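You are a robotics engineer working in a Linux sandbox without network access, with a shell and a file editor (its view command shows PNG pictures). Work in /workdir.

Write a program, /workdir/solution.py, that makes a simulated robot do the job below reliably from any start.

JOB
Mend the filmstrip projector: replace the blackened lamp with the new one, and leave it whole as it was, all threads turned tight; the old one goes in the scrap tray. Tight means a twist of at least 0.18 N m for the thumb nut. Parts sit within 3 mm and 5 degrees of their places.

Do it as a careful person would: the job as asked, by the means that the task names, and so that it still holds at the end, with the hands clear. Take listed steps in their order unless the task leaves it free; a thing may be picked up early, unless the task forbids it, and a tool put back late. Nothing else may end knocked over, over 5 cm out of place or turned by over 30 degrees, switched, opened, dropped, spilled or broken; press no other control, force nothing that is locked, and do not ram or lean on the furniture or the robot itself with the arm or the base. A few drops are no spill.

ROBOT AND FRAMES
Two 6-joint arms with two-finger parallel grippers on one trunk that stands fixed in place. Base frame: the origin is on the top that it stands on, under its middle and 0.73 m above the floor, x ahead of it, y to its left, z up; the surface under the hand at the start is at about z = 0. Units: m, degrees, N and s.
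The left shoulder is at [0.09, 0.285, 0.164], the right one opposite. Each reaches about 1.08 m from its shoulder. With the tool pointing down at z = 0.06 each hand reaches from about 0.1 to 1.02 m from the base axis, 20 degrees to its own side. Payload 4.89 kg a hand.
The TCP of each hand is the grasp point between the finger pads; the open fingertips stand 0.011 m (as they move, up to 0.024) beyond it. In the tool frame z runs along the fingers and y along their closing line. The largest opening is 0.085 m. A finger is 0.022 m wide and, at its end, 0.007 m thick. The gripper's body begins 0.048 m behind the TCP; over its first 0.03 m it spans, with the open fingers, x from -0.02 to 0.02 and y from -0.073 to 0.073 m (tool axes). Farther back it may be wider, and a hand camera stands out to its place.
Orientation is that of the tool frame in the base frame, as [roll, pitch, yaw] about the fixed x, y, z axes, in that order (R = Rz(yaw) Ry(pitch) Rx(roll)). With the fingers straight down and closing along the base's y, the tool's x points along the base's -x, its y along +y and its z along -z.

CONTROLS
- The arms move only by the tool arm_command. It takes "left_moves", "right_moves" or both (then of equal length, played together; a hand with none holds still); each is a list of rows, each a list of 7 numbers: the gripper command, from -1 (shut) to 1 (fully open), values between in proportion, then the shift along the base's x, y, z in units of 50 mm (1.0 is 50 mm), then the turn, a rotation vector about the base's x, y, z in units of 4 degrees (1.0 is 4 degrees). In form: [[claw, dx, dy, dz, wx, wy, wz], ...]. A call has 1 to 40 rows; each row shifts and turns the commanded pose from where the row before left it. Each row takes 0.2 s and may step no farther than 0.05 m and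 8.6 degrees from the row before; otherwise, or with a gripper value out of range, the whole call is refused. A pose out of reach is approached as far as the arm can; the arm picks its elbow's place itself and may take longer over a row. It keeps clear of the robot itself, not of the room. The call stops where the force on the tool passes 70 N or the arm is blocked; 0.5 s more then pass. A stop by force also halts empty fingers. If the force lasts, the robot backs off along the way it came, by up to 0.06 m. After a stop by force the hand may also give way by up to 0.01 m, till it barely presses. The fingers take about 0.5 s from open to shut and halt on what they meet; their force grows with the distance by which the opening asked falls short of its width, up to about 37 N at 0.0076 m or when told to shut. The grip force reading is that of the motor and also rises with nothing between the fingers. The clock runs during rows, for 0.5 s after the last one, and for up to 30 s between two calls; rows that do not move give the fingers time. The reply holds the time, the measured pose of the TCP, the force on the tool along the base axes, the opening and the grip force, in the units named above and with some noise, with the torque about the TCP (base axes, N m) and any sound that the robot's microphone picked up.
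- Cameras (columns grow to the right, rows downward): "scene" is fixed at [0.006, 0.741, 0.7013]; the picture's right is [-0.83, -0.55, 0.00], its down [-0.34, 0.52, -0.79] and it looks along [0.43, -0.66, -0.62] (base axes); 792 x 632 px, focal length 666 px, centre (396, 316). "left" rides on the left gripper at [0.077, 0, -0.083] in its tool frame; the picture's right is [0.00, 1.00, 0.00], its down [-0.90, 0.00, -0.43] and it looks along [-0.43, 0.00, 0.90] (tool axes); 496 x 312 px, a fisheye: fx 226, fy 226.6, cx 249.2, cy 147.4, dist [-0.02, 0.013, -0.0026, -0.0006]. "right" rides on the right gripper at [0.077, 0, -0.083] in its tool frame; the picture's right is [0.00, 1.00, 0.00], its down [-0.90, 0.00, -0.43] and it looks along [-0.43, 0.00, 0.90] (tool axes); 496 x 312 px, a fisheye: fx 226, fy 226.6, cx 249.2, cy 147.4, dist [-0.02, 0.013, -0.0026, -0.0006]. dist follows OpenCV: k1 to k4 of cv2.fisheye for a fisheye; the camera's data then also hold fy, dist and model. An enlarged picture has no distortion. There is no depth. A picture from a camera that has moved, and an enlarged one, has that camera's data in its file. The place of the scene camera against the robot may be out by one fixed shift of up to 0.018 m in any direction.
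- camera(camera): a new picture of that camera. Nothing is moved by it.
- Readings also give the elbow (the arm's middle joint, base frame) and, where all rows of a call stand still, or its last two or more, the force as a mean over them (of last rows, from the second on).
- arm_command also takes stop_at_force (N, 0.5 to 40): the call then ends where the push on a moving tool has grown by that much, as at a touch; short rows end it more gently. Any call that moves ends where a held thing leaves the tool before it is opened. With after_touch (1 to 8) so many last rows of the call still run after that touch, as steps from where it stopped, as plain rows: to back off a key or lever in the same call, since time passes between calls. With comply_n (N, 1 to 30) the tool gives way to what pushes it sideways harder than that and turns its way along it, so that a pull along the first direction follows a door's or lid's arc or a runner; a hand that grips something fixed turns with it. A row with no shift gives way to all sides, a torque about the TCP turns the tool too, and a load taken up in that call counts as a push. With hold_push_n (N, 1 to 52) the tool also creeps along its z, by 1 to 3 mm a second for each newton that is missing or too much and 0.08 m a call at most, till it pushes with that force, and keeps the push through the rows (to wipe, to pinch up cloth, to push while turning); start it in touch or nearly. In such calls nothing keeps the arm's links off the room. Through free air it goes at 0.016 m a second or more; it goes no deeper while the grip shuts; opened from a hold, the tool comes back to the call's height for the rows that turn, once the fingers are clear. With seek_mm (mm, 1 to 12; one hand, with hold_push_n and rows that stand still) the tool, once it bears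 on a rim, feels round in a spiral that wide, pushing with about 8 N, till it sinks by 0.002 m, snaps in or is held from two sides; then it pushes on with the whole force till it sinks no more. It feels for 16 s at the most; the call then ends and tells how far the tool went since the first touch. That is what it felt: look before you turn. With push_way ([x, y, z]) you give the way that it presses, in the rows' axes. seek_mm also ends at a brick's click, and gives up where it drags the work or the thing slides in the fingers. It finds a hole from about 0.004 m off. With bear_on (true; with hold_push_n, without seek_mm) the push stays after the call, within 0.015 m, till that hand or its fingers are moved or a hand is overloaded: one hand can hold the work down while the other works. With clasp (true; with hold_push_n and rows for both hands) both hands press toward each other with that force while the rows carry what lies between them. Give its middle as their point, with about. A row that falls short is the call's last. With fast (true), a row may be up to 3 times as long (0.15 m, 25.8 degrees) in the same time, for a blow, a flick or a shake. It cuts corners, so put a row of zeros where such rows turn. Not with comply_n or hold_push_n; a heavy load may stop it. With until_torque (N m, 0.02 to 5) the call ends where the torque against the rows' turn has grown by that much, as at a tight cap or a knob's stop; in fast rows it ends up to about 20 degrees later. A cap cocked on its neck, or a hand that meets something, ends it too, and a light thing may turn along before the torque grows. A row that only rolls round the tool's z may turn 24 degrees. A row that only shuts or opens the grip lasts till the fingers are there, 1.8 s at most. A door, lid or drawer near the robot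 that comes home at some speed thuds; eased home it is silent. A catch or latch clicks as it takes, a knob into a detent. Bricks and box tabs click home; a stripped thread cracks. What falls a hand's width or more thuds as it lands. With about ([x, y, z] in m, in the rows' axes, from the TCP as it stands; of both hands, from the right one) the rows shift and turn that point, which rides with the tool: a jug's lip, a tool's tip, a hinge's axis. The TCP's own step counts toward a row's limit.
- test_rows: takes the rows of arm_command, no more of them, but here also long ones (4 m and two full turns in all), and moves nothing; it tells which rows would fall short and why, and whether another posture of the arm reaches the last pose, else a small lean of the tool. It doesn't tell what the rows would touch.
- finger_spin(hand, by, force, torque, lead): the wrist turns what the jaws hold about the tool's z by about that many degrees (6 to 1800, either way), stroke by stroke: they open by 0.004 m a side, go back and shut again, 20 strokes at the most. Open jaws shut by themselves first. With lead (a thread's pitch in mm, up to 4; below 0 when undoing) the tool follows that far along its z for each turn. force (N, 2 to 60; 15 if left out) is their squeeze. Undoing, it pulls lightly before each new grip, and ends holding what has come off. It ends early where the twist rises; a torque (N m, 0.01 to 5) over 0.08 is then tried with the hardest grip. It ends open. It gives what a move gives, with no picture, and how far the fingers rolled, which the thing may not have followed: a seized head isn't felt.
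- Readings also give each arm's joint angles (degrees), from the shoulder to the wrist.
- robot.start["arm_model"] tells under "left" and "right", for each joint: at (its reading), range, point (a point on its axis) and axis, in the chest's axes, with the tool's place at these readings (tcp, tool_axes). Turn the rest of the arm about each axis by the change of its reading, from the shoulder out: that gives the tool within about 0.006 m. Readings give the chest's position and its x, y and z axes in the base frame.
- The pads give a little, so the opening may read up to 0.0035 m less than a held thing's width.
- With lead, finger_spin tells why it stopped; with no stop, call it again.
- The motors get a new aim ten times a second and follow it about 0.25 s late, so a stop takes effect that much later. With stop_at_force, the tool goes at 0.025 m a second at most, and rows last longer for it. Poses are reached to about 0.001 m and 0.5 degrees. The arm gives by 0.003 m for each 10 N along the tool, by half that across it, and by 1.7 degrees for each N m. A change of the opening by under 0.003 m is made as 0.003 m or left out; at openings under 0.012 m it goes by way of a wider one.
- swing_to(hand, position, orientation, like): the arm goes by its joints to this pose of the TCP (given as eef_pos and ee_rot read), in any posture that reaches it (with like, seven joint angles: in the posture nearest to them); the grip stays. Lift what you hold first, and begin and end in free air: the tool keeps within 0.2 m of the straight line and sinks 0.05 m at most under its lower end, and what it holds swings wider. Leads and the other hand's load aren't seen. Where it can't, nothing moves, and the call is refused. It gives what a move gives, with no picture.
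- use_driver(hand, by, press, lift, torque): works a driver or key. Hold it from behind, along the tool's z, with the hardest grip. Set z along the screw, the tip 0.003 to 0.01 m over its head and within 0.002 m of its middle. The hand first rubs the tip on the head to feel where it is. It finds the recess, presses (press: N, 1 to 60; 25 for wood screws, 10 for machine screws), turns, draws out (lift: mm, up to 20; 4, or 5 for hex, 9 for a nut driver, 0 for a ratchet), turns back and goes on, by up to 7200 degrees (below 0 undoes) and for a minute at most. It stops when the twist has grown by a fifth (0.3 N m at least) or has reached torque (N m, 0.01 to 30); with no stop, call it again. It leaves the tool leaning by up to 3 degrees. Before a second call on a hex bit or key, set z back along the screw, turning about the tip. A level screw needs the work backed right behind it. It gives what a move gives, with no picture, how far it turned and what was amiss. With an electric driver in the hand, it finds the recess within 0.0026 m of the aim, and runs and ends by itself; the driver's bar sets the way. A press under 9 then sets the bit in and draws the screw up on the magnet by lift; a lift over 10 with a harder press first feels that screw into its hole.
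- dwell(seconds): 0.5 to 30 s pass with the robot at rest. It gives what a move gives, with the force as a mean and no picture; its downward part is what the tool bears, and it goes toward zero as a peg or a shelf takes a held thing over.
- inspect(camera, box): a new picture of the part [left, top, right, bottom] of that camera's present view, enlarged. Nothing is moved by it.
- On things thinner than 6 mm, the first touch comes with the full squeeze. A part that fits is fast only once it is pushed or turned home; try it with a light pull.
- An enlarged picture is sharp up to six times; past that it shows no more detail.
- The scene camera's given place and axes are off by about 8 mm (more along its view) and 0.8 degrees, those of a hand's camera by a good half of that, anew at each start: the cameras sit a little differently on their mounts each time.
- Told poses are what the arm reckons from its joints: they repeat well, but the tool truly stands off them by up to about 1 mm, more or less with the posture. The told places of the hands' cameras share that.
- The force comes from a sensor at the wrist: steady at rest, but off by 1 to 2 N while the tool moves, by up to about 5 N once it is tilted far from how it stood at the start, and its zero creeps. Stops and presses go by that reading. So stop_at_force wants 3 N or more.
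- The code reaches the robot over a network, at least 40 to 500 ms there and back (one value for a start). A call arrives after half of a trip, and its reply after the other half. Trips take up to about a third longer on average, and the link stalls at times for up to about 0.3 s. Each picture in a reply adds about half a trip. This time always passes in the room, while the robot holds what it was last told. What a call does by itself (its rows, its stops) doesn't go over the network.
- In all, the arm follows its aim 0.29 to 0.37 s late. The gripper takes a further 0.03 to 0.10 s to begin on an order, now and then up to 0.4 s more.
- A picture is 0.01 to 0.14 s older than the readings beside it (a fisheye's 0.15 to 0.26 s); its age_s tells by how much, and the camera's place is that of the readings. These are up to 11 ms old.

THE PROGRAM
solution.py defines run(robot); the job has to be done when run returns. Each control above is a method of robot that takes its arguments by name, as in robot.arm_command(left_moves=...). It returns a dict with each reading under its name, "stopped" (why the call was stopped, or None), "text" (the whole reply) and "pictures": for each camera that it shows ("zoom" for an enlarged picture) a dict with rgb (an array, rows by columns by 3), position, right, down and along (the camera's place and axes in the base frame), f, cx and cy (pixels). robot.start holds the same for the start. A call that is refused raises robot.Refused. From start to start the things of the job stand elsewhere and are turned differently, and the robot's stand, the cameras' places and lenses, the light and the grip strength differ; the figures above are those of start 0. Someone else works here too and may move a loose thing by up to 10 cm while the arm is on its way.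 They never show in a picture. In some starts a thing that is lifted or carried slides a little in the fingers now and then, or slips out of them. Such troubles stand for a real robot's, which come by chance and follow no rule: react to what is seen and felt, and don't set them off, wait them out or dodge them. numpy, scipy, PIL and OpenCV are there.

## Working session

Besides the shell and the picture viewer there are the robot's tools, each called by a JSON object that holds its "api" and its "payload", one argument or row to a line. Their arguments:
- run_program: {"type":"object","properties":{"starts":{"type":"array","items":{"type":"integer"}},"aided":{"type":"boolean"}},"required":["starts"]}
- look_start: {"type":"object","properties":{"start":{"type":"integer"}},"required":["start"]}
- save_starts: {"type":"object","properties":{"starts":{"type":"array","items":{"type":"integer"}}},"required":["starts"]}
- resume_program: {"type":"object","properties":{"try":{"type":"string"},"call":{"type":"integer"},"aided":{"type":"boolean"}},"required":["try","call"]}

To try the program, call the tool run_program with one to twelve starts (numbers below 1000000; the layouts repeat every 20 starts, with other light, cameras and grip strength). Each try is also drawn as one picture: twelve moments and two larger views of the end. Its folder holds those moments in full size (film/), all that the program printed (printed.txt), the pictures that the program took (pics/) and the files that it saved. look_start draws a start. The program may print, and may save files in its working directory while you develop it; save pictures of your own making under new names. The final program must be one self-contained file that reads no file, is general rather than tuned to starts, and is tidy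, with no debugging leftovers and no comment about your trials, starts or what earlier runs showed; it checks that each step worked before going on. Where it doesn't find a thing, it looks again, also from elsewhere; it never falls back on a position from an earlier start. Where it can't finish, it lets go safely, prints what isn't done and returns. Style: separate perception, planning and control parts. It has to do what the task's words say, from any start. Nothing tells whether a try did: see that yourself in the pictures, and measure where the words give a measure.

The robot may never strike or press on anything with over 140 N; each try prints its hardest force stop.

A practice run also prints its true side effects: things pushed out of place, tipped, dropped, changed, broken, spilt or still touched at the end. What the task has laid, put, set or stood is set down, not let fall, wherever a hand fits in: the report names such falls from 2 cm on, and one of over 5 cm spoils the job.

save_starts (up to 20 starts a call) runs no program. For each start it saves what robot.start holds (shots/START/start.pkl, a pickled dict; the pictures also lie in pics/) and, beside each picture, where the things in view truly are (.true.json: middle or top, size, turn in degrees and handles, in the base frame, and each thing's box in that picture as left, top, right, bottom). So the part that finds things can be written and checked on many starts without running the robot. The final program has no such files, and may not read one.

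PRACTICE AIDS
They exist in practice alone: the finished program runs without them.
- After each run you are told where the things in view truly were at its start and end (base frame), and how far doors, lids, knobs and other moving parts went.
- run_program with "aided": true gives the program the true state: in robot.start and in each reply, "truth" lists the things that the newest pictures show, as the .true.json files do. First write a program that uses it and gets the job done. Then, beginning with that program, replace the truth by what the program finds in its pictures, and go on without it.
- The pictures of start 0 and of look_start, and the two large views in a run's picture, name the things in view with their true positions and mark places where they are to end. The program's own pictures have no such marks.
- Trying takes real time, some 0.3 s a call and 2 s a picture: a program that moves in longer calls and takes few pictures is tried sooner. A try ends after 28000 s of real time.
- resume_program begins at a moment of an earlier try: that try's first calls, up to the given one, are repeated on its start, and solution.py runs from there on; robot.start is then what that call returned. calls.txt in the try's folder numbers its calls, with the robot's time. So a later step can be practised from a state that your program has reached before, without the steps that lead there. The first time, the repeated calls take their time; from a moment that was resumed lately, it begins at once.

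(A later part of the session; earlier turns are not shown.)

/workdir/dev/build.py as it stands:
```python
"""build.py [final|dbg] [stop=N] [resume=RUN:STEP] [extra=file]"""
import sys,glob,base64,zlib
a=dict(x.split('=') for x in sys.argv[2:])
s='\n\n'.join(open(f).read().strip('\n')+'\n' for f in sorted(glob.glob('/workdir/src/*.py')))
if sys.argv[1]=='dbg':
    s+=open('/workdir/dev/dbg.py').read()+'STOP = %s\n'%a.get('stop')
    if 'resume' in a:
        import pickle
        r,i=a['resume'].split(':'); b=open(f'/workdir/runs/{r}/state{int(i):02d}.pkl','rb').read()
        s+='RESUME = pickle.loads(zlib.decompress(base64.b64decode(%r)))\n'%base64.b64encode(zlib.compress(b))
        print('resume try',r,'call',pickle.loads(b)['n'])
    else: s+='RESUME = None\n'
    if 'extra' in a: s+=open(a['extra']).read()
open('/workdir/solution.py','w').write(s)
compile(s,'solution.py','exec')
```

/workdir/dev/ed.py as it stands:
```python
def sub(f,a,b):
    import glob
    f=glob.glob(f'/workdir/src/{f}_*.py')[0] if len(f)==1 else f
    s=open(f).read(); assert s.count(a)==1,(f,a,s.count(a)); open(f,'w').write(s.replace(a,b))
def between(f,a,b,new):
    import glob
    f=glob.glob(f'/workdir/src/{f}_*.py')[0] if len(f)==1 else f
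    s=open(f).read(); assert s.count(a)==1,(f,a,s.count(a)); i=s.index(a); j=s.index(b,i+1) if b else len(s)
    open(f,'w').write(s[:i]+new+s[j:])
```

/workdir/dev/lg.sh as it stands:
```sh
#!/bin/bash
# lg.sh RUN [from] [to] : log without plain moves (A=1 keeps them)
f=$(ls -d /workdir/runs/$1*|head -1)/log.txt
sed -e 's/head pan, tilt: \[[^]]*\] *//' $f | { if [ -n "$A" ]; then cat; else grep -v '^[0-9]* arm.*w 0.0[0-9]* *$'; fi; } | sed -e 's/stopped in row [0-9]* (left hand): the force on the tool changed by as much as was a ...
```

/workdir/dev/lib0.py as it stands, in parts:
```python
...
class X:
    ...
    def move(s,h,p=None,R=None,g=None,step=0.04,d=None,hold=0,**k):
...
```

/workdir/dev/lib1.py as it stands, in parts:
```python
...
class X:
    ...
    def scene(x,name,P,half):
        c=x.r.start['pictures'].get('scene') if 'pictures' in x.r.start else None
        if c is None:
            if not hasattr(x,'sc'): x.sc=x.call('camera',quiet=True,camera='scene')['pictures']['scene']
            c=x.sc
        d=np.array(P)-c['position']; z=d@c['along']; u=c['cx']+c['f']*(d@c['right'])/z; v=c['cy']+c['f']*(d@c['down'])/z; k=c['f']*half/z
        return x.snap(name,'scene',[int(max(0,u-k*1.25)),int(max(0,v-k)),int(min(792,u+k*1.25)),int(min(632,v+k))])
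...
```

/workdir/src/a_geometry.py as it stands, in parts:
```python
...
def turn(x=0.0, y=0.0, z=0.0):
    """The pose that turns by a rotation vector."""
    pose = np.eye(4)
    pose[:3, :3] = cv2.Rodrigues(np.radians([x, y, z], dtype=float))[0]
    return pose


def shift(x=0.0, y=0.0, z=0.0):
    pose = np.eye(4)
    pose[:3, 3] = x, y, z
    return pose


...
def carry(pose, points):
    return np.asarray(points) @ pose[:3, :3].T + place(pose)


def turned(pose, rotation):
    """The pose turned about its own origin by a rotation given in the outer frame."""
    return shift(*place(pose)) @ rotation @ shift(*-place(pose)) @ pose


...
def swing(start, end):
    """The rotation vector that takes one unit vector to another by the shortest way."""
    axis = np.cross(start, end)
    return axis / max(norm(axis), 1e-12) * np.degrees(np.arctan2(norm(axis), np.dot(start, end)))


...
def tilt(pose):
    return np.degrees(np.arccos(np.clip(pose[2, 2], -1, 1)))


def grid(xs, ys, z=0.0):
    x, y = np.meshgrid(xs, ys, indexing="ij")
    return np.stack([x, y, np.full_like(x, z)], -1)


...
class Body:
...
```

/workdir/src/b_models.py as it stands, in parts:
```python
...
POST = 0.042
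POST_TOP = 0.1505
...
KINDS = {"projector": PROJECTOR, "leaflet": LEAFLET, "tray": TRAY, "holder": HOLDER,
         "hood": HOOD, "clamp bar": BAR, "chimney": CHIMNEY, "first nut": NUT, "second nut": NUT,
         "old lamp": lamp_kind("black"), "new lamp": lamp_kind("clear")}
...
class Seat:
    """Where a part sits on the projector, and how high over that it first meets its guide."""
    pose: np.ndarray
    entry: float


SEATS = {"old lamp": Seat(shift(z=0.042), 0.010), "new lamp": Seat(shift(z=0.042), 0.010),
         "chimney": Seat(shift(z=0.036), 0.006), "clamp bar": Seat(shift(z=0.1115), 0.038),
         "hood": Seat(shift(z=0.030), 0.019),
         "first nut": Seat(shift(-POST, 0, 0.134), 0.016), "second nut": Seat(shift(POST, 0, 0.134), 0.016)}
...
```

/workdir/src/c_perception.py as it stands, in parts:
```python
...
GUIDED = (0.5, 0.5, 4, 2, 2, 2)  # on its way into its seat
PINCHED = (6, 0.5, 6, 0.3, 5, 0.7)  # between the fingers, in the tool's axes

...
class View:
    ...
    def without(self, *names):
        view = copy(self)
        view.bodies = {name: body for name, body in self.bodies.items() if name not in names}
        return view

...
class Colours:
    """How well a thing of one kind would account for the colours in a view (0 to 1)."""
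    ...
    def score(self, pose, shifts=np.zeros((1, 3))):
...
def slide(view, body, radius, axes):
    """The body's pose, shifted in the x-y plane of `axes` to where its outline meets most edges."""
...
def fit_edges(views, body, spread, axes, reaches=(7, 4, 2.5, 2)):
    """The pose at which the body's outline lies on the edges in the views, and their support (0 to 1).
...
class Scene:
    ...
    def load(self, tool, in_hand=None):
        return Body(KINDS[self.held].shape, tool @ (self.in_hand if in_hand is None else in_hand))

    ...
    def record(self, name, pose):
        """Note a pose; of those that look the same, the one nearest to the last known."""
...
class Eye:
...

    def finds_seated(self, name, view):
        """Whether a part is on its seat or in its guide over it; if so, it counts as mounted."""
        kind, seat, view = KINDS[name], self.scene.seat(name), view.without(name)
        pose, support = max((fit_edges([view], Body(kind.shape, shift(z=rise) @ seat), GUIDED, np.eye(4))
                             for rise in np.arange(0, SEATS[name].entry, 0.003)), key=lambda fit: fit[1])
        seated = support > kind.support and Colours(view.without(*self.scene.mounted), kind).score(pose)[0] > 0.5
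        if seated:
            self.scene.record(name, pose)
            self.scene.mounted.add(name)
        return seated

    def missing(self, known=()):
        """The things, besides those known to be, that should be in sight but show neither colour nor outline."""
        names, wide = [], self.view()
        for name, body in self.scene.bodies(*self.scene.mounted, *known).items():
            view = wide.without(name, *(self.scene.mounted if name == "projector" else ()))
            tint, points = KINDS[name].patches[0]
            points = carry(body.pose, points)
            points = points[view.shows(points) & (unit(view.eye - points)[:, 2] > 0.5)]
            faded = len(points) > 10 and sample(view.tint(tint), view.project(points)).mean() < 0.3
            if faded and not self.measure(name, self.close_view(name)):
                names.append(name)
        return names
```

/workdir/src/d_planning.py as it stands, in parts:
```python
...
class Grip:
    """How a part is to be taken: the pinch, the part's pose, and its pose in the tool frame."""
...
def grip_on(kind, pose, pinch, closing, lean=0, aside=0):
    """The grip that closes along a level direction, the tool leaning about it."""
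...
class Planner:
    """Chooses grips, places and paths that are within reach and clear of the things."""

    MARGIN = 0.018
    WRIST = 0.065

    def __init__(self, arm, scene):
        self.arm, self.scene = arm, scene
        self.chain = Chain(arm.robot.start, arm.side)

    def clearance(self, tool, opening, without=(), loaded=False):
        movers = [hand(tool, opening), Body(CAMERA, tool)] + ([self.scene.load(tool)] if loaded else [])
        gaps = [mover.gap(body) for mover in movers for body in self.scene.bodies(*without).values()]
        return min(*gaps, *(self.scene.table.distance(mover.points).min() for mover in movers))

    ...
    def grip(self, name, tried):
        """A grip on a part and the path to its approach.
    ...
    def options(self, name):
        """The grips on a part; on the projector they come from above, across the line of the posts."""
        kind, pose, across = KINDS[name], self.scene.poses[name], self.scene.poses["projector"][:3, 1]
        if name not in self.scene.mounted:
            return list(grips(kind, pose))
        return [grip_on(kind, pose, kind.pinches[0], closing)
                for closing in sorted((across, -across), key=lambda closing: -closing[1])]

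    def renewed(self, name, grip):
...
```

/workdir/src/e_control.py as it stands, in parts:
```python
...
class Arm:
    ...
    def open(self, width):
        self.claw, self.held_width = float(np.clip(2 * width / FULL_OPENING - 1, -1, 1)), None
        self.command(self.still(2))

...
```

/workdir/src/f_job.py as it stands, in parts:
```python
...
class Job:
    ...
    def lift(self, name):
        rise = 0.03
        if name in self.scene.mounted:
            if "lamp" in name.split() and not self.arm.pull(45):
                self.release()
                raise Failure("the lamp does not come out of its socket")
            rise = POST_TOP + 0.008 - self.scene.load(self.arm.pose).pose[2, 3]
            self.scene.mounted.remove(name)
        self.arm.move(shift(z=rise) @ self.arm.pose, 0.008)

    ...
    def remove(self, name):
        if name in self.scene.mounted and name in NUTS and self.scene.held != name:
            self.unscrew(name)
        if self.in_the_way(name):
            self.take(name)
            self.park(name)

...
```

View /workdir/pics/a.png

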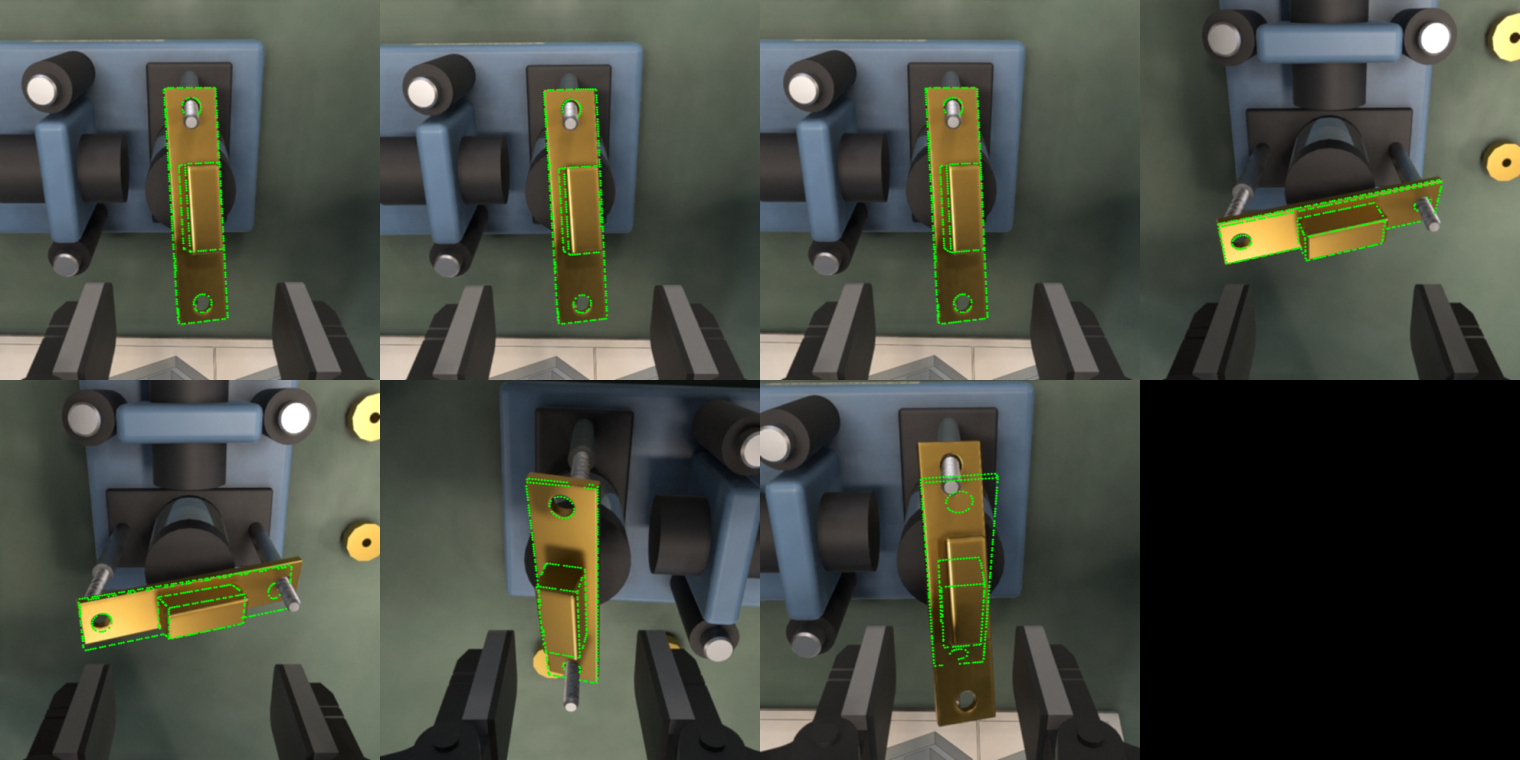

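```bash
cd /workdir && cat > /tmp/e.py <<'EOF'
exec(open('dev/ed.py').read())
sub('a','''def grid(xs''','''def levelling(pose):
    """The shortest turn that sets a pose upright."""
    return turn(*swing(pose[:3, 2], (0, 0, 1)))


def grid(xs''')
sub('b','''    """Where a part sits on the projector, and how high over that it first meets its guide."""
    pose: np.ndarray
    entry: float

''','''    """Where a part sits on the projector."""
    pose: np.ndarray
    entry: float  # how high over that it first meets its guide
    askew: tuple = ()  # poses in which it can hang when it has missed its guide


def hooked_poses():
    """The bar with one hole on a post. Its free end lies on the other post, or on the chimney, or hangs beside it."""
    ways = [(0.118, 0, 22, roll) for roll in (0, -12, 12)]
    ways += [(0.1115, side * yaw, 0, 0) for yaw in (10, 18, 26) for side in (-1, 1)]
    ways += [(0.135, side * yaw, -22, 0) for yaw in (12, 24) for side in (-1, 1)]
    return tuple(turn(z=end) @ shift(-POST, 0, height) @ turn(z=yaw) @ turn(y=-pitch) @ turn(x=roll) @ shift(POST)
                 for height, yaw, pitch, roll in ways for end in (0, 180))

''')
sub('b','''"clamp bar": Seat(shift(z=0.1115), 0.038),''','''"clamp bar": Seat(shift(z=0.1115), 0.038, hooked_poses()),''')
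sub('c','''PINCHED = (''','''HOOKED = (3, 3, 3, 8, 4, 5)  # hanging askew on a post
PINCHED = (''')
between('c','    def finds_seated(','    def missing(','''    def finds_seated(self, name, view):
        """Whether a part is on its seat, or caught on its guide over it; if so, it counts as mounted."""
        kind, seat, projector, view = KINDS[name], SEATS[name], self.scene.poses["projector"], view.without(name)
        fits = [fit_edges([view], Body(kind.shape, projector @ shift(z=rise) @ seat.pose), GUIDED, projector)
                for rise in np.arange(0, seat.entry, 0.003)]
        for askew in seat.askew:
            pose = slide(view, Body(kind.shape, projector @ askew), 0.006, np.eye(4))
            fits.append(fit_edges([view], Body(kind.shape, pose), HOOKED, projector))
        pose, support = max(fits, key=lambda fit: fit[1])
        seated = support > kind.support + 0.1 and Colours(view.without(*self.scene.mounted), kind).score(pose)[0] > 0.5
        if seated:
            self.scene.record(name, pose)
            self.scene.mounted.add(name)
        return seated

''')
sub('d','''        return [grip_on(kind, pose, kind.pinches[0], closing)
                for closing in sorted((across, -across), key=lambda closing: -closing[1])]
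''','''        level = turned(pose, levelling(pose)) if tilt(pose) > self.ASKEW else pose
        plain = [grip_on(kind, level, kind.pinches[0], closing)
                 for closing in sorted((across, -across), key=lambda closing: -closing[1])]
        return [Grip(grip.pinch, pose @ inv(level) @ grip.part, grip.in_hand) for grip in plain]

    def off_the_posts(self):
        """The tool's pose at which the held part has just cleared the posts.

        A part that hangs askew would wedge, so on the way it comes level about the hole that is on a post.
        """
        tool = self.arm.pose
        part = self.scene.load(tool).pose
        if tilt(part) > self.ASKEW:
            holes, posts = (carry(pose, [(-POST, 0, 0), (POST, 0, 0)]) for pose in (part, self.scene.poses["projector"]))
            pivot = shift(*min(holes, key=lambda hole: norm((posts - hole)[:, :2], axis=1).min()))
            tool = pivot @ levelling(part) @ inv(pivot) @ tool
        return shift(z=POST_TOP + 0.008 - self.scene.load(tool).pose[2, 3]) @ tool
''')
sub('d','''    WRIST = 0.065
''','''    WRIST = 0.065
    ASKEW = 7  # the tilt from which a part on the projector does not count as level
''')
sub('f','''        rise = 0.03
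        if name in self.scene.mounted:''','''        goal = shift(z=0.03) @ self.arm.pose
        if name in self.scene.mounted:''')
sub('f','''            rise = POST_TOP + 0.008 - self.scene.load(self.arm.pose).pose[2, 3]
            self.scene.mounted.remove(name)
        self.arm.move(shift(z=rise) @ self.arm.pose, 0.008)''','''            goal = self.planner.off_the_posts()
            self.scene.mounted.remove(name)
        self.arm.move(goal, 0.008)''')
EOF
python /tmp/e.py; awk 'length>120{print FILENAME": "FNR": "length}' src/*.py; python dev/build.py dbg stop=8 resume=035_start2004:8
```

```text
src/d_planning.py: 294: 121
resume try 035_start2004 call 218
```

{"api": "resume_program", "payload": {
  "try": "034_start2004",
  "call": 244,
  "aided": true
}}

```text
start 2004: the program ran to its end; ended at 754 s after 42 calls; force stops 0; side effects: none; picture: runs/037_start2004/film.png
truly, at the start (base frame, m): filmstrip projector middle [0.33, 0.065, 0.075], turned -90.0 degrees; lamp hood middle [0.33, 0.12, 0.082], turned -90.0 degrees; new lamp middle [0.236, -0.184, 0.015], turned -132.0 degrees; thumb nut middle [0.288, 0.12, 0.141], turned -90.0 degrees; thumb nut middle [0.372, 0.12, 0.141], turned -90.0 degrees; scrap tray top [0.418, -0.198, 0.004], turned -89.0 degrees; projector leaflet middle [0.598, 0.039, 0.133], turned -91.0 degrees; scrap tray middle [0.418, -0.198, 0.011], turned -89.0 degrees; lamp holder middle [0.302, -0.198, 0.011], turned -69.0 degrees
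truly, at the end (base frame, m): filmstrip projector middle [0.33, 0.065, 0.075], turned -90.0 degrees; lamp chimney middle [0.33, 0.12, 0.074], turned -90.0 degrees; brass clamp bar middle [0.36, 0.296, 0.009], turned -134.0 degrees; lamp hood middle [0.384, 0.407, 0.052], turned -90.0 degrees; new lamp middle [0.208, -0.048, 0.031], turned -74.0 degrees; thumb nut middle [0.216, 0.056, 0.007], turned -60.0 degrees; thumb nut middle [0.207, 0.136, 0.007], turned 75.0 degrees; blackened lamp middle [0.329, 0.12, 0.073], turned -90.0 degrees; scrap tray top [0.418, -0.198, 0.004], turned -89.0 degrees; checked cloth middle [0.329, 0.577, 0.022], its own corners [[0.297, 0.488, 0.001], [0.413, 0.552, 0.001], [0.427, 0.58, 0.001], [0.192, 0.629, 0.001]], 28% lying open; projector leaflet middle [0.598, 0.039, 0.133], turned -91.0 degrees
Trying to take the clamp bar off: the projector and the clamp bar could not be seen in place.
The lamp is replaced and the projector is whole again.
```

```bash
cd /workdir; A=1 W=200 dev/lg.sh 037_start2004 | sed -e 's/\[([0-9(),.]*)\]/[..]/' | tail -24
```

```text
   find projector True [..] ('(328.8 120.2 0.4) yaw 0.2 tilt 0.0','ERR [-1.   0.2  0.4] -90.0 tilt 0') 2.0s
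235 arm 708.2 l [0.3288,0.1198,0.2296] [-179.9,-0.2,-180.0] F [-0.3,0.5,-0.2] w 0.0459 
   measure 236 projector True sup 0.60 (329.5 119.9 0.2) yaw 0.0 tilt 0.0 moved [ 0.7 -0.3 -0.2] ERR [-0.5 -0.1  0.3] -90.0 tilt 0 0.8s
   finds_seated 237 clamp bar True [(2,0.43),(2,0.41),(2,0.4),(3,0.42),(3,0.41),(3,0.4),(3,0.35),(3,0.35),(3,0.37),(0,0.17),(0,0.14),(1,0.13),(3,0.33),(25,0.71),(23,0.37),(28,0.75),(24,0.25),(20,0.36)
239 arm 715.9 l [0.3288,0.1198,0.2296] [-179.9,-0.2,-180.0] F [-0.1,0.5,-0.2] w 0.0339 
240 arm 721.9 l [0.2971,0.1475,0.2293] [162.0,-21.6,3.2] F [-0.1,1.0,-0.1] w 0.0339 
242 arm 723.5 l [0.2959,0.1463,0.21] [162.0,-21.5,3.2] F [0.2,0.5,0.4] w 0.0339 
   measure 243 projector True sup 0.60 (330.1 119.7 0.1) yaw 0.1 tilt 0.0 moved [ 0.6 -0.2 -0.1] ERR [ 0.2 -0.2  0.1] -90.0 tilt 0 0.8s
   measure 244 clamp bar True sup 0.72 (328.3 120.9 133.8) yaw 4.4 tilt 27.8 moved [-0.  -0.8 -0. ] ERR [ 0.3 -0.9 -1.1] -91.0 tilt 24 0.2s
245 arm 726.9 l [0.3033,0.1395,0.1925] [162.1,-21.5,4.8] F [-0.1,0.7,0.4] w 0.0339 
246 arm 729.5 l [0.3171,0.13,0.1613] [162.1,-21.4,4.3] F [-0.5,0.8,0.4] w 0.0339 f6
247 arm 731.0 l [0.317,0.13,0.1613] [162.1,-21.4,4.4] F [-1.1,1.0,0.9] w 0.014 
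   plan resume {}
248 arm 733.2 l [0.3319,0.118,0.1894] [-180.0,-0.3,0.6] F [-0.8,0.5,-1.5] w 0.014 
   load 249 clamp bar True sup 0.62 moved [ 0.2 -0.  -0.5] [-0.  -1.2  0.3] ERR [-0.2 -0.5  0.3] -90.0 tilt 1 0.1s
251 arm 736.3 l [0.3333,0.1269,0.2057] [179.9,-0.2,16.5] F [-0.6,0.0,-1.8] w 0.014 
253 arm 745.3 l [0.3587,0.2891,0.0668] [-179.6,-1.0,-60.3] F [-0.5,0.2,-1.2] w 0.014 
254 arm 747.0 l [0.3594,0.2981,0.0551] [-179.9,-1.2,-44.6] F [-0.4,0.5,-1.2] w 0.014 
   load 255 clamp bar True sup 0.68 moved [-0.6  0.2  3.1] [ 0.  -0.  -0.1] ERR [ 0.1  0.  -0.8] -135.0 tilt 0 0.1s
256 arm 748.7 l [0.3608,0.2962,0.0441] [-179.9,-1.2,-44.7] F [-0.7,0.3,-1.3] w 0.014 
257 arm 750.4 l [0.3606,0.2962,0.0326] [180.0,-1.2,-44.2] F [-0.1,0.4,-0.5] w 0.014 f4 TOUCH
258 arm 751.8 l [0.3605,0.2962,0.0325] [-179.9,-1.2,-44.1] F [-0.3,0.4,0.0] w 0.0344 
259 arm 754.1 l [0.3592,0.2962,0.0877] [-179.9,-1.2,-44.1] F [-0.4,0.6,-0.7] w 0.0344 
   measure 260 clamp bar True sup 0.69 (360.3 296.0 -0.1) yaw -44.1 tilt 0.1 moved [ 0.1 -0.2 -0.1] ERR [ 0.3 -0.  -1.1] -134.0 tilt 0 0.1s
```

```bash
cd /workdir && cat > /tmp/e.py <<'EOF'
exec(open('dev/ed.py').read())
sub('d','''            holes, posts = (carry(pose, [(-POST, 0, 0), (POST, 0, 0)]) for pose in (part, self.scene.poses["projector"]))
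''','''            ends = [(-POST, 0, 0), (POST, 0, 0)]
            holes, posts = carry(part, ends), carry(self.scene.poses["projector"], ends)
''')
EOF
python /tmp/e.py; cat > dev/plan3.py <<'EOF'
PLAN = {0: {5:.012, 8:.040, 10:.04, 14:.05}, 1: {4:.03, 7:.03, 8:.046, 11:.04}, 2: {6:.025, 8:.052, 9:.04, 12:.05},
        3: {7:.06, 8:.062, 10:.07, 15:.04}, 4: {4:.06, 8:.036, 9:.065, 13:.04}, 5: {5:.035, 8:.043, 11:.02, 16:.06},
        6: {7:.085, 8:.049, 10:.02, 12:.025}, 7: {6:.018, 8:.057, 9:.08, 14:.025}, 8: {4:.02, 8:.07, 10:.09, 13:.07},
        9: {5:.045, 7:.045, 11:.06, 15:.02}, 10: {6:.006, 9:.055, 10:.055, 12:.08}, 11: {4:.045, 7:.10, 9:.095, 16:.03}}
EOF
cp -r src /tmp/src_v8; python dev/build.py dbg extra=dev/plan3.py
```

```text
(no output)
```

{"api": "run_program", "payload": {
  "starts": [40,41,42,43,44,45,46,47,48,49,50,51],
  "aided": true
}}

```text
start 40: the program ran to its end; ended at 1719 s after 608 calls; force stops 0; side effects: none; picture: runs/038_start40/film.png
truly, at the start (base frame, m): filmstrip projector middle [0.33, 0.065, 0.075], turned -90.0 degrees; lamp hood middle [0.33, 0.12, 0.082], turned -90.0 degrees; new lamp middle [0.183, -0.203, 0.013], turned 166.0 degrees; thumb nut middle [0.288, 0.12, 0.141], turned -90.0 degrees; thumb nut middle [0.372, 0.12, 0.141], turned -90.0 degrees; scrap tray top [0.42, -0.152, 0.004], turned -117.0 degrees; projector leaflet middle [0.556, 0.167, 0.133], turned -94.0 degrees; scrap tray middle [0.42, -0.152, 0.011], turned -117.0 degrees; lamp holder middle [0.268, -0.16, 0.011], turned -83.0 degrees
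truly, at the end (base frame, m): filmstrip projector middle [0.329, 0.066, 0.075], turned -90.0 degrees; lamp hood middle [0.328, 0.121, 0.082], turned -89.0 degrees; thumb nut middle [0.286, 0.12, 0.141], turned -118.0 degrees; thumb nut middle [0.37, 0.121, 0.141], turned 57.0 degrees; blackened lamp middle [0.421, -0.153, 0.035], turned -81.0 degrees; scrap tray top [0.42, -0.152, 0.004], turned -117.0 degrees; projector leaflet middle [0.556, 0.167, 0.133], turned -94.0 degrees; scrap tray middle [0.42, -0.152, 0.011], turned -117.0 degrees; lamp holder middle [0.268, -0.16, 0.011], turned -83.0 degrees
Trying to take the first nut off: the part slipped out of the fingers.
Trying to take the clamp bar off: the part slipped out of the fingers.
Trying to put the old lamp in the scrap tray: the part slipped out of the fingers.
Trying to fit the hood: the part slipped out of the fingers.
The lamp is replaced and the projector is whole again.

start 41: the program ran to its end; ended at 1568 s after 556 calls; force stops 0; side effects: none; picture: runs/038_start41/film.png
truly, at the start (base frame, m): filmstrip projector middle [0.33, 0.065, 0.075], turned -90.0 degrees; lamp hood middle [0.33, 0.12, 0.082], turned -90.0 degrees; new lamp middle [0.325, -0.218, 0.023], turned 70.0 degrees; thumb nut middle [0.288, 0.12, 0.141], turned -90.0 degrees; thumb nut middle [0.372, 0.12, 0.141], turned -90.0 degrees; scrap tray top [0.458, -0.215, 0.004], turned -72.0 degrees; projector leaflet middle [0.567, 0.131, 0.133], turned -86.0 degrees; scrap tray middle [0.458, -0.215, 0.011], turned -72.0 degrees; lamp holder middle [0.304, -0.192, 0.011], turned -110.0 degrees
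truly, at the end (base frame, m): filmstrip projector middle [0.329, 0.066, 0.075], turned -90.0 degrees; lamp hood middle [0.328, 0.12, 0.082], turned -89.0 degrees; thumb nut middle [0.287, 0.12, 0.141], turned -74.0 degrees; thumb nut middle [0.371, 0.121, 0.141], turned -119.0 degrees; blackened lamp middle [0.457, -0.216, 0.035], turned -90.0 degrees; scrap tray top [0.458, -0.215, 0.004], turned -72.0 degrees; projector leaflet middle [0.567, 0.131, 0.133], turned -86.0 degrees; lamp holder middle [0.304, -0.191, 0.011], turned -110.0 degrees; scrap tray middle [0.458, -0.215, 0.011], turned -72.0 degrees
Trying to stand the new lamp up: the part slipped out of the fingers.
Trying to take the hood off: the part slipped out of the fingers.
Trying to take the clamp bar off: the part slipped out of the fingers.
Trying to fit the new lamp: the part slipped out of the fingers.
The lamp is replaced and the projector is whole again.

start 42: the program ran to its end; ended at 1382 s after 695 calls; force stops 0; side effects: none; picture: runs/038_start42/film.png
truly, at the start (base frame, m): filmstrip projector middle [0.33, 0.065, 0.075], turned -90.0 degrees; lamp hood middle [0.33, 0.12, 0.082], turned -90.0 degrees; new lamp middle [0.292, -0.143, 0.023], turned 153.0 degrees; thumb nut middle [0.288, 0.12, 0.141], turned -90.0 degrees; thumb nut middle [0.372, 0.12, 0.141], turned -90.0 degrees; scrap tray top [0.44, -0.173, 0.004], turned -61.0 degrees; projector leaflet middle [0.576, 0.149, 0.133], turned -98.0 degrees; scrap tray middle [0.44, -0.173, 0.011], turned -61.0 degrees; lamp holder middle [0.294, -0.185, 0.011], turned -113.0 degrees
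truly, at the end (base frame, m): 
Trying to take the second nut off: the part slipped out of the fingers.
Trying to take the clamp bar off: the part slipped out of the fingers.
Trying to take the chimney off: the part slipped out of the fingers.
Trying to fit the chimney: the part slipped out of the fingers.
Trying to fit the chimney: the chimney could not be seen in place.
Trying to fit the chimney: the chimney could not be seen in place.
Trying to fit the chimney: the chimney could not be seen in place.
Trying to fit the chimney: the chimney was not found.
Trying to fit the chimney: the chimney could not be seen in place.
Trying to fit the chimney: the chimney could not be seen in place.
Trying to fit the chimney: the chimney could not be seen in place.
Not done: fit the chimney; fit the clamp bar; fit the hood; screw the second nut tight; screw the first nut tight; check the work

start 43: the program ran to its end; ended at 1784 s after 725 calls; force stops 0; side effects: none; picture: runs/038_start43/film.png
truly, at the start (base frame, m): filmstrip projector middle [0.33, 0.065, 0.075], turned -90.0 degrees; lamp hood middle [0.33, 0.12, 0.082], turned -90.0 degrees; new lamp middle [0.25, -0.127, 0.013], turned -33.0 degrees; thumb nut middle [0.288, 0.12, 0.141], turned -90.0 degrees; thumb nut middle [0.372, 0.12, 0.141], turned -90.0 degrees; scrap tray top [0.435, -0.162, 0.004], turned -91.0 degrees; projector leaflet middle [0.568, 0.138, 0.133], turned -82.0 degrees; scrap tray middle [0.435, -0.162, 0.011], turned -91.0 degrees; lamp holder middle [0.296, -0.216, 0.011], turned -87.0 degrees
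truly, at the end (base frame, m): filmstrip projector middle [0.329, 0.065, 0.075], turned -90.0 degrees; lamp hood middle [0.329, 0.12, 0.082], turned -90.0 degrees; thumb nut middle [0.287, 0.12, 0.141], turned -81.0 degrees; thumb nut middle [0.371, 0.12, 0.141], turned 109.0 degrees; blackened lamp middle [0.436, -0.163, 0.035], turned -83.0 degrees; scrap tray top [0.435, -0.162, 0.004], turned -91.0 degrees; projector leaflet middle [0.57, 0.138, 0.133], turned -83.0 degrees; scrap tray middle [0.435, -0.162, 0.011], turned -91.0 degrees; lamp holder middle [0.296, -0.216, 0.011], turned -87.0 degrees
Trying to take the hood off: the part slipped out of the fingers.
Trying to take the clamp bar off: the part slipped out of the fingers.
Trying to take the chimney off: the second nut could not be seen in place.
Trying to put the old lamp in the scrap tray: the part slipped out of the fingers.
Trying to fit the chimney: the chimney could not be seen in place.
Trying to screw the second nut tight: the part slipped out of the fingers.
Trying to screw the second nut tight: the second nut could not be seen in place.
The lamp is replaced and the projector is whole again.

start 44: the program ran to its end; ended at 1637 s after 591 calls; force stops 0; side effects: none; picture: runs/038_start44/film.png
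truly, at the start (base frame, m): filmstrip projector middle [0.33, 0.065, 0.075], turned -90.0 degrees; lamp hood middle [0.33, 0.12, 0.082], turned -90.0 degrees; new lamp middle [0.236, -0.184, 0.015], turned -132.0 degrees; thumb nut middle [0.288, 0.12, 0.141], turned -90.0 degrees; thumb nut middle [0.372, 0.12, 0.141], turned -90.0 degrees; scrap tray top [0.418, -0.198, 0.004], turned -89.0 degrees; projector leaflet middle [0.598, 0.039, 0.133], turned -91.0 degrees; scrap tray middle [0.418, -0.198, 0.011], turned -89.0 degrees; checked cloth middle [0.329, 0.577, 0.022], its own corners [[0.297, 0.488, 0.001], [0.413, 0.552, 0.001], [0.427, 0.58, 0.001], [0.192, 0.629, 0.001]], 28% lying open; lamp holder middle [0.302, -0.198, 0.011], turned -69.0 degrees
truly, at the end (base frame, m): filmstrip projector middle [0.329, 0.065, 0.075], turned -90.0 degrees; lamp hood middle [0.329, 0.12, 0.082], turned -90.0 degrees; thumb nut middle [0.287, 0.12, 0.141], turned -79.0 degrees; thumb nut middle [0.371, 0.12, 0.141], turned -122.0 degrees; blackened lamp middle [0.418, -0.198, 0.035], turned -90.0 degrees; scrap tray top [0.418, -0.198, 0.004], turned -89.0 degrees; projector leaflet middle [0.598, 0.039, 0.133], turned -91.0 degrees; scrap tray middle [0.418, -0.198, 0.011], turned -89.0 degrees; lamp holder middle [0.303, -0.198, 0.011], turned -69.0 degrees
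Trying to stand the new lamp up: the part slipped out of the fingers.
Trying to take the clamp bar off: the part slipped out of the fingers.
Trying to take the chimney off: the part slipped out of the fingers.
Trying to fit the clamp bar: the part slipped out of the fingers.
The lamp is replaced and the projector is whole again.

start 45: the program ran to its end; ended at 1596 s after 955 calls; force stops 0; side effects: none; picture: runs/038_start45/film.png
truly, at the start (base frame, m): filmstrip projector middle [0.33, 0.065, 0.075], turned -90.0 degrees; lamp hood middle [0.33, 0.12, 0.082], turned -90.0 degrees; new lamp middle [0.252, -0.188, 0.023], turned 113.0 degrees; thumb nut middle [0.288, 0.12, 0.141], turned -90.0 degrees; thumb nut middle [0.372, 0.12, 0.141], turned -90.0 degrees; scrap tray top [0.392, -0.207, 0.004], turned -101.0 degrees; projector leaflet middle [0.559, 0.129, 0.133], turned -97.0 degrees; scrap tray middle [0.392, -0.207, 0.011], turned -101.0 degrees; lamp holder middle [0.27, -0.161, 0.011], turned -93.0 degrees; checked cloth middle [0.329, 0.577, 0.022], its own corners [[0.297, 0.488, 0.001], [0.413, 0.552, 0.001], [0.427, 0.58, 0.001], [0.192, 0.629, 0.001]], 28% lying open
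truly, at the end (base frame, m): 
Trying to take the first nut off: the part slipped out of the fingers.
Trying to take the clamp bar off: the part slipped out of the fingers.
Trying to fit the new lamp: the part slipped out of the fingers.
Trying to screw the first nut tight: the part slipped out of the fingers.
Trying to screw the first nut tight: the first nut could not be seen in place.
Trying to screw the first nut tight: the first nut could not be seen in place.
Trying to screw the first nut tight: the first nut could not be seen in place.
Trying to screw the first nut tight: the first nut could not be seen in place.
Trying to screw the first nut tight: the first nut could not be seen in place.
Trying to screw the first nut tight: the first nut could not be seen in place.
Trying to screw the first nut tight: the first nut could not be seen in place.
Not done: screw the first nut tight; check the work

start 46: the program ran to its end; ended at 1559 s after 606 calls; force stops 0; side effects: none; picture: runs/038_start46/film.png
truly, at the start (base frame, m): filmstrip projector middle [0.33, 0.065, 0.075], turned -90.0 degrees; lamp hood middle [0.33, 0.12, 0.082], turned -90.0 degrees; new lamp middle [0.225, -0.22, 0.015], turned -124.0 degrees; thumb nut middle [0.288, 0.12, 0.141], turned -90.0 degrees; thumb nut middle [0.372, 0.12, 0.141], turned -90.0 degrees; scrap tray top [0.439, -0.163, 0.004], turned -77.0 degrees; projector leaflet middle [0.561, 0.155, 0.133], turned -85.0 degrees; scrap tray middle [0.439, -0.163, 0.011], turned -77.0 degrees; lamp holder middle [0.286, -0.206, 0.011], turned -101.0 degrees
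truly, at the end (base frame, m): filmstrip projector middle [0.329, 0.065, 0.075], turned -89.0 degrees; lamp hood middle [0.328, 0.121, 0.082], turned -89.0 degrees; thumb nut middle [0.286, 0.12, 0.141], turned -73.0 degrees; thumb nut middle [0.37, 0.121, 0.141], turned -125.0 degrees; blackened lamp middle [0.439, -0.163, 0.035], turned -91.0 degrees; scrap tray top [0.439, -0.163, 0.004], turned -77.0 degrees; projector leaflet middle [0.561, 0.155, 0.133], turned -85.0 degrees; scrap tray middle [0.439, -0.163, 0.011], turned -77.0 degrees; lamp holder middle [0.286, -0.206, 0.011], turned -101.0 degrees
Trying to take the hood off: the part slipped out of the fingers.
Trying to take the clamp bar off: the part slipped out of the fingers.
Trying to put the old lamp in the scrap tray: the part slipped out of the fingers.
Trying to fit the chimney: the part slipped out of the fingers.
The lamp is replaced and the projector is whole again.

start 47: the program ran to its end; ended at 1660 s after 576 calls; force stops 0; side effects: none; picture: runs/038_start47/film.png
truly, at the start (base frame, m): filmstrip projector middle [0.33, 0.065, 0.075], turned -90.0 degrees; lamp hood middle [0.33, 0.12, 0.082], turned -90.0 degrees; new lamp middle [0.369, -0.212, 0.012], turned 145.0 degrees; thumb nut middle [0.288, 0.12, 0.141], turned -90.0 degrees; thumb nut middle [0.372, 0.12, 0.141], turned -90.0 degrees; scrap tray top [0.438, -0.202, 0.004], turned -115.0 degrees; projector leaflet middle [0.555, 0.16, 0.133], turned -91.0 degrees; scrap tray middle [0.438, -0.202, 0.011], turned -115.0 degrees; lamp holder middle [0.277, -0.194, 0.011], turned -110.0 degrees; checked cloth middle [0.33, 0.577, 0.022], its own corners [[0.297, 0.488, 0.001], [0.413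, 0.552, 0.001], [0.428, 0.579, 0.001], [0.192, 0.629, 0.001]], 28% lying open; yellow shirt middle [0.317, -0.379, 0.024], its own corners (two of the hem, then the upper outer ends) [[0.221, -0.366, 0.005], [0.403, -0.291, 0.003], [0.36, -0.355, 0.008], [0.323, -0.434, 0.003]], the middle of its top edge [0.293, -0.313, 0.001], 20% lying open
truly, at the end (base frame, m): filmstrip projector middle [0.329, 0.065, 0.075], turned -89.0 degrees; lamp hood middle [0.328, 0.121, 0.082], turned -89.0 degrees; thumb nut middle [0.286, 0.12, 0.141], turned -75.0 degrees; thumb nut middle [0.37, 0.121, 0.141], turned -162.0 degrees; blackened lamp middle [0.439, -0.202, 0.035], turned -90.0 degrees; scrap tray top [0.438, -0.202, 0.004], turned -115.0 degrees; projector leaflet middle [0.555, 0.16, 0.133], turned -91.0 degrees; scrap tray middle [0.438, -0.202, 0.011], turned -115.0 degrees; lamp holder middle [0.277, -0.194, 0.011], turned -110.0 degrees
Trying to take the second nut off: the part slipped out of the fingers.
Trying to take the clamp bar off: the part slipped out of the fingers.
Trying to take the chimney off: the part slipped out of the fingers.
Trying to fit the hood: the part slipped out of the fingers.
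The lamp is replaced and the projector is whole again.

start 48: the program ran to its end; ended at 1948 s after 945 calls; force stops 0; side effects: none; picture: runs/038_start48/film.png
truly, at the start (base frame, m): filmstrip projector middle [0.33, 0.065, 0.075], turned -90.0 degrees; lamp hood middle [0.33, 0.12, 0.082], turned -90.0 degrees; new lamp middle [0.317, -0.152, 0.022], turned -144.0 degrees; thumb nut middle [0.288, 0.12, 0.141], turned -90.0 degrees; thumb nut middle [0.372, 0.12, 0.141], turned -90.0 degrees; scrap tray top [0.431, -0.226, 0.004], turned -90.0 degrees; projector leaflet middle [0.563, 0.108, 0.133], turned -91.0 degrees; scrap tray middle [0.431, -0.226, 0.011], turned -90.0 degrees; lamp holder middle [0.281, -0.184, 0.011], turned -91.0 degrees
truly, at the end (base frame, m): filmstrip projector middle [0.329, 0.065, 0.075], turned -90.0 degrees; lamp chimney middle [0.329, 0.12, 0.074], turned -89.0 degrees; brass clamp bar middle [0.471, 0.25, 0.009], turned -8.0 degrees; lamp hood middle [0.384, 0.408, 0.052], turned -90.0 degrees; new lamp middle [0.329, 0.12, 0.073], turned -47.0 degrees; thumb nut middle [0.216, 0.055, 0.007], turned -59.0 degrees; thumb nut middle [0.208, 0.135, 0.007], turned -103.0 degrees; blackened lamp middle [0.431, -0.226, 0.035], turned -73.0 degrees; scrap tray top [0.431, -0.226, 0.004], turned -90.0 degrees; projector leaflet middle [0.582, 0.108, 0.133], turned -95.0 degrees; lamp holder middle [0.281, -0.184, 0.011], turned -91.0 degrees; scrap tray middle [0.431, -0.226, 0.011], turned -90.0 degrees
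Trying to stand the new lamp up: the part slipped out of the fingers.
Trying to stand the new lamp up: the new lamp could not be seen in place.
Trying to take the clamp bar off: the part slipped out of the fingers.
Trying to put the old lamp in the scrap tray: the part slipped out of the fingers.
Trying to fit the clamp bar: the clamp bar could not be seen in place.
Trying to fit the clamp bar: the clamp bar was not found.
Trying to fit the clamp bar: the clamp bar was not found.
Trying to fit the clamp bar: the clamp bar was not found.
Trying to fit the clamp bar: the clamp bar was not found.
Trying to fit the clamp bar: the clamp bar was not found.
Trying to fit the clamp bar: the clamp bar was not found.
Trying to fit the clamp bar: the clamp bar was not found.
Not done: fit the clamp bar; fit the hood; screw the second nut tight; screw the first nut tight; check the work

start 49: the program ran to its end; ended at 1796 s after 1067 calls; force stops 0; side effects: none; picture: runs/038_start49/film.png
truly, at the start (base frame, m): filmstrip projector middle [0.33, 0.065, 0.075], turned -90.0 degrees; lamp hood middle [0.33, 0.12, 0.082], turned -90.0 degrees; new lamp middle [0.321, -0.161, 0.023], turned -37.0 degrees; thumb nut middle [0.288, 0.12, 0.141], turned -90.0 degrees; thumb nut middle [0.372, 0.12, 0.141], turned -90.0 degrees; scrap tray top [0.453, -0.178, 0.004], turned -69.0 degrees; projector leaflet middle [0.556, 0.127, 0.133], turned -93.0 degrees; scrap tray middle [0.453, -0.178, 0.011], turned -69.0 degrees; lamp holder middle [0.292, -0.186, 0.011], turned -77.0 degrees
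truly, at the end (base frame, m): filmstrip projector middle [0.33, 0.065, 0.075], turned -90.0 degrees; lamp hood middle [0.329, 0.121, 0.082], turned -90.0 degrees; thumb nut middle [0.256, 0.117, 0.012], turned 28.0 degrees; thumb nut middle [0.371, 0.12, 0.141], turned -121.0 degrees; blackened lamp middle [0.454, -0.177, 0.035], turned -90.0 degrees; scrap tray top [0.453, -0.178, 0.004], turned -69.0 degrees; projector leaflet middle [0.556, 0.127, 0.133], turned -93.0 degrees; scrap tray middle [0.453, -0.178, 0.011], turned -69.0 degrees; lamp holder middle [0.292, -0.186, 0.011], turned -77.0 degrees
Trying to take the first nut off: the part slipped out of the fingers.
Trying to take the hood off: the part slipped out of the fingers.
Trying to fit the new lamp: the part slipped out of the fingers.
Trying to screw the second nut tight: the part slipped out of the fingers.
Trying to screw the first nut tight: the first nut could not be seen in place.
Trying to screw the first nut tight: the first nut was not found.
Trying to screw the first nut tight: the first nut could not be seen in place.
Trying to screw the first nut tight: the first nut was not found.
Trying to screw the first nut tight: the first nut could not be seen in place.
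Trying to screw the first nut tight: the first nut was not found.
Trying to screw the first nut tight: the first nut could not be seen in place.
Trying to screw the first nut tight: the first nut was not found.
Not done: screw the first nut tight; check the work

start 50: the program ran to its end; ended at 1777 s after 599 calls; force stops 0; side effects: none; picture: runs/038_start50/film.png
truly, at the start (base frame, m): filmstrip projector middle [0.33, 0.065, 0.075], turned -90.0 degrees; lamp hood middle [0.33, 0.12, 0.082], turned -90.0 degrees; new lamp middle [0.282, -0.24, 0.012], turned -92.0 degrees; thumb nut middle [0.288, 0.12, 0.141], turned -90.0 degrees; thumb nut middle [0.372, 0.12, 0.141], turned -90.0 degrees; scrap tray top [0.409, -0.19, 0.004], turned -97.0 degrees; scrap tray middle [0.409, -0.19, 0.011], turned -97.0 degrees; projector leaflet middle [0.56, 0.15, 0.133], turned -103.0 degrees; lamp holder middle [0.266, -0.171, 0.011], turned -63.0 degrees; yellow shirt middle [0.317, -0.379, 0.024], its own corners (two of the hem, then the upper outer ends) [[0.221, -0.366, 0.005], [0.403, -0.291, 0.003], [0.36, -0.354, 0.008], [0.323, -0.434, 0.003]], the middle of its top edge [0.293, -0.313, 0.001], 20% lying open
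truly, at the end (base frame, m): filmstrip projector middle [0.329, 0.066, 0.075], turned -90.0 degrees; lamp hood middle [0.328, 0.121, 0.082], turned -90.0 degrees; thumb nut middle [0.286, 0.12, 0.141], turned -77.0 degrees; thumb nut middle [0.37, 0.121, 0.141], turned 13.0 degrees; blackened lamp middle [0.41, -0.189, 0.035], turned -90.0 degrees; scrap tray top [0.409, -0.19, 0.004], turned -97.0 degrees; projector leaflet middle [0.56, 0.15, 0.133], turned -103.0 degrees; scrap tray middle [0.409, -0.19, 0.011], turned -97.0 degrees; lamp holder middle [0.266, -0.171, 0.011], turned -63.0 degrees
Trying to take the second nut off: the part slipped out of the fingers.
Trying to take the chimney off: the part slipped out of the fingers.
Trying to put the old lamp in the scrap tray: the part slipped out of the fingers.
Trying to fit the chimney: the part slipped out of the fingers.
The lamp is replaced and the projector is whole again.

start 51: the program ran to its end; ended at 1661 s after 604 calls; force stops 0; side effects: none; picture: runs/038_start51/film.png
truly, at the start (base frame, m): filmstrip projector middle [0.33, 0.065, 0.075], turned -90.0 degrees; lamp hood middle [0.33, 0.12, 0.082], turned -90.0 degrees; new lamp middle [0.329, -0.188, 0.022], turned 171.0 degrees; thumb nut middle [0.288, 0.12, 0.141], turned -90.0 degrees; thumb nut middle [0.372, 0.12, 0.141], turned -90.0 degrees; scrap tray top [0.423, -0.194, 0.004], turned -75.0 degrees; scrap tray middle [0.423, -0.194, 0.011], turned -75.0 degrees; projector leaflet middle [0.581, 0.118, 0.133], turned -95.0 degrees; lamp holder middle [0.29, -0.193, 0.011], turned -108.0 degrees; yellow shirt middle [0.317, -0.379, 0.024], its own corners (two of the hem, then the upper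 outer ends) [[0.221, -0.366, 0.005], [0.403, -0.291, 0.003], [0.36, -0.355, 0.008], [0.323, -0.434, 0.003]], the middle of its top edge [0.293, -0.313, 0.001], 20% lying open
truly, at the end (base frame, m): filmstrip projector middle [0.329, 0.068, 0.075], turned -90.0 degrees; lamp hood middle [0.329, 0.123, 0.082], turned -89.0 degrees; thumb nut middle [0.287, 0.123, 0.141], turned -81.0 degrees; thumb nut middle [0.371, 0.123, 0.141], turned -120.0 degrees; blackened lamp middle [0.423, -0.193, 0.035], turned -90.0 degrees; scrap tray top [0.423, -0.194, 0.004], turned -75.0 degrees; projector leaflet middle [0.581, 0.118, 0.133], turned -95.0 degrees; scrap tray middle [0.423, -0.194, 0.011], turned -75.0 degrees; lamp holder middle [0.29, -0.193, 0.011], turned -108.0 degrees
Trying to stand the new lamp up: the part slipped out of the fingers.
Trying to take the hood off: the part slipped out of the fingers.
Trying to take the chimney off: the part slipped out of the fingers.
Trying to screw the first nut tight: the part slipped out of the fingers.
Trying to screw the first nut tight: the first nut could not be seen in place.
The lamp is replaced and the projector is whole again.
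```

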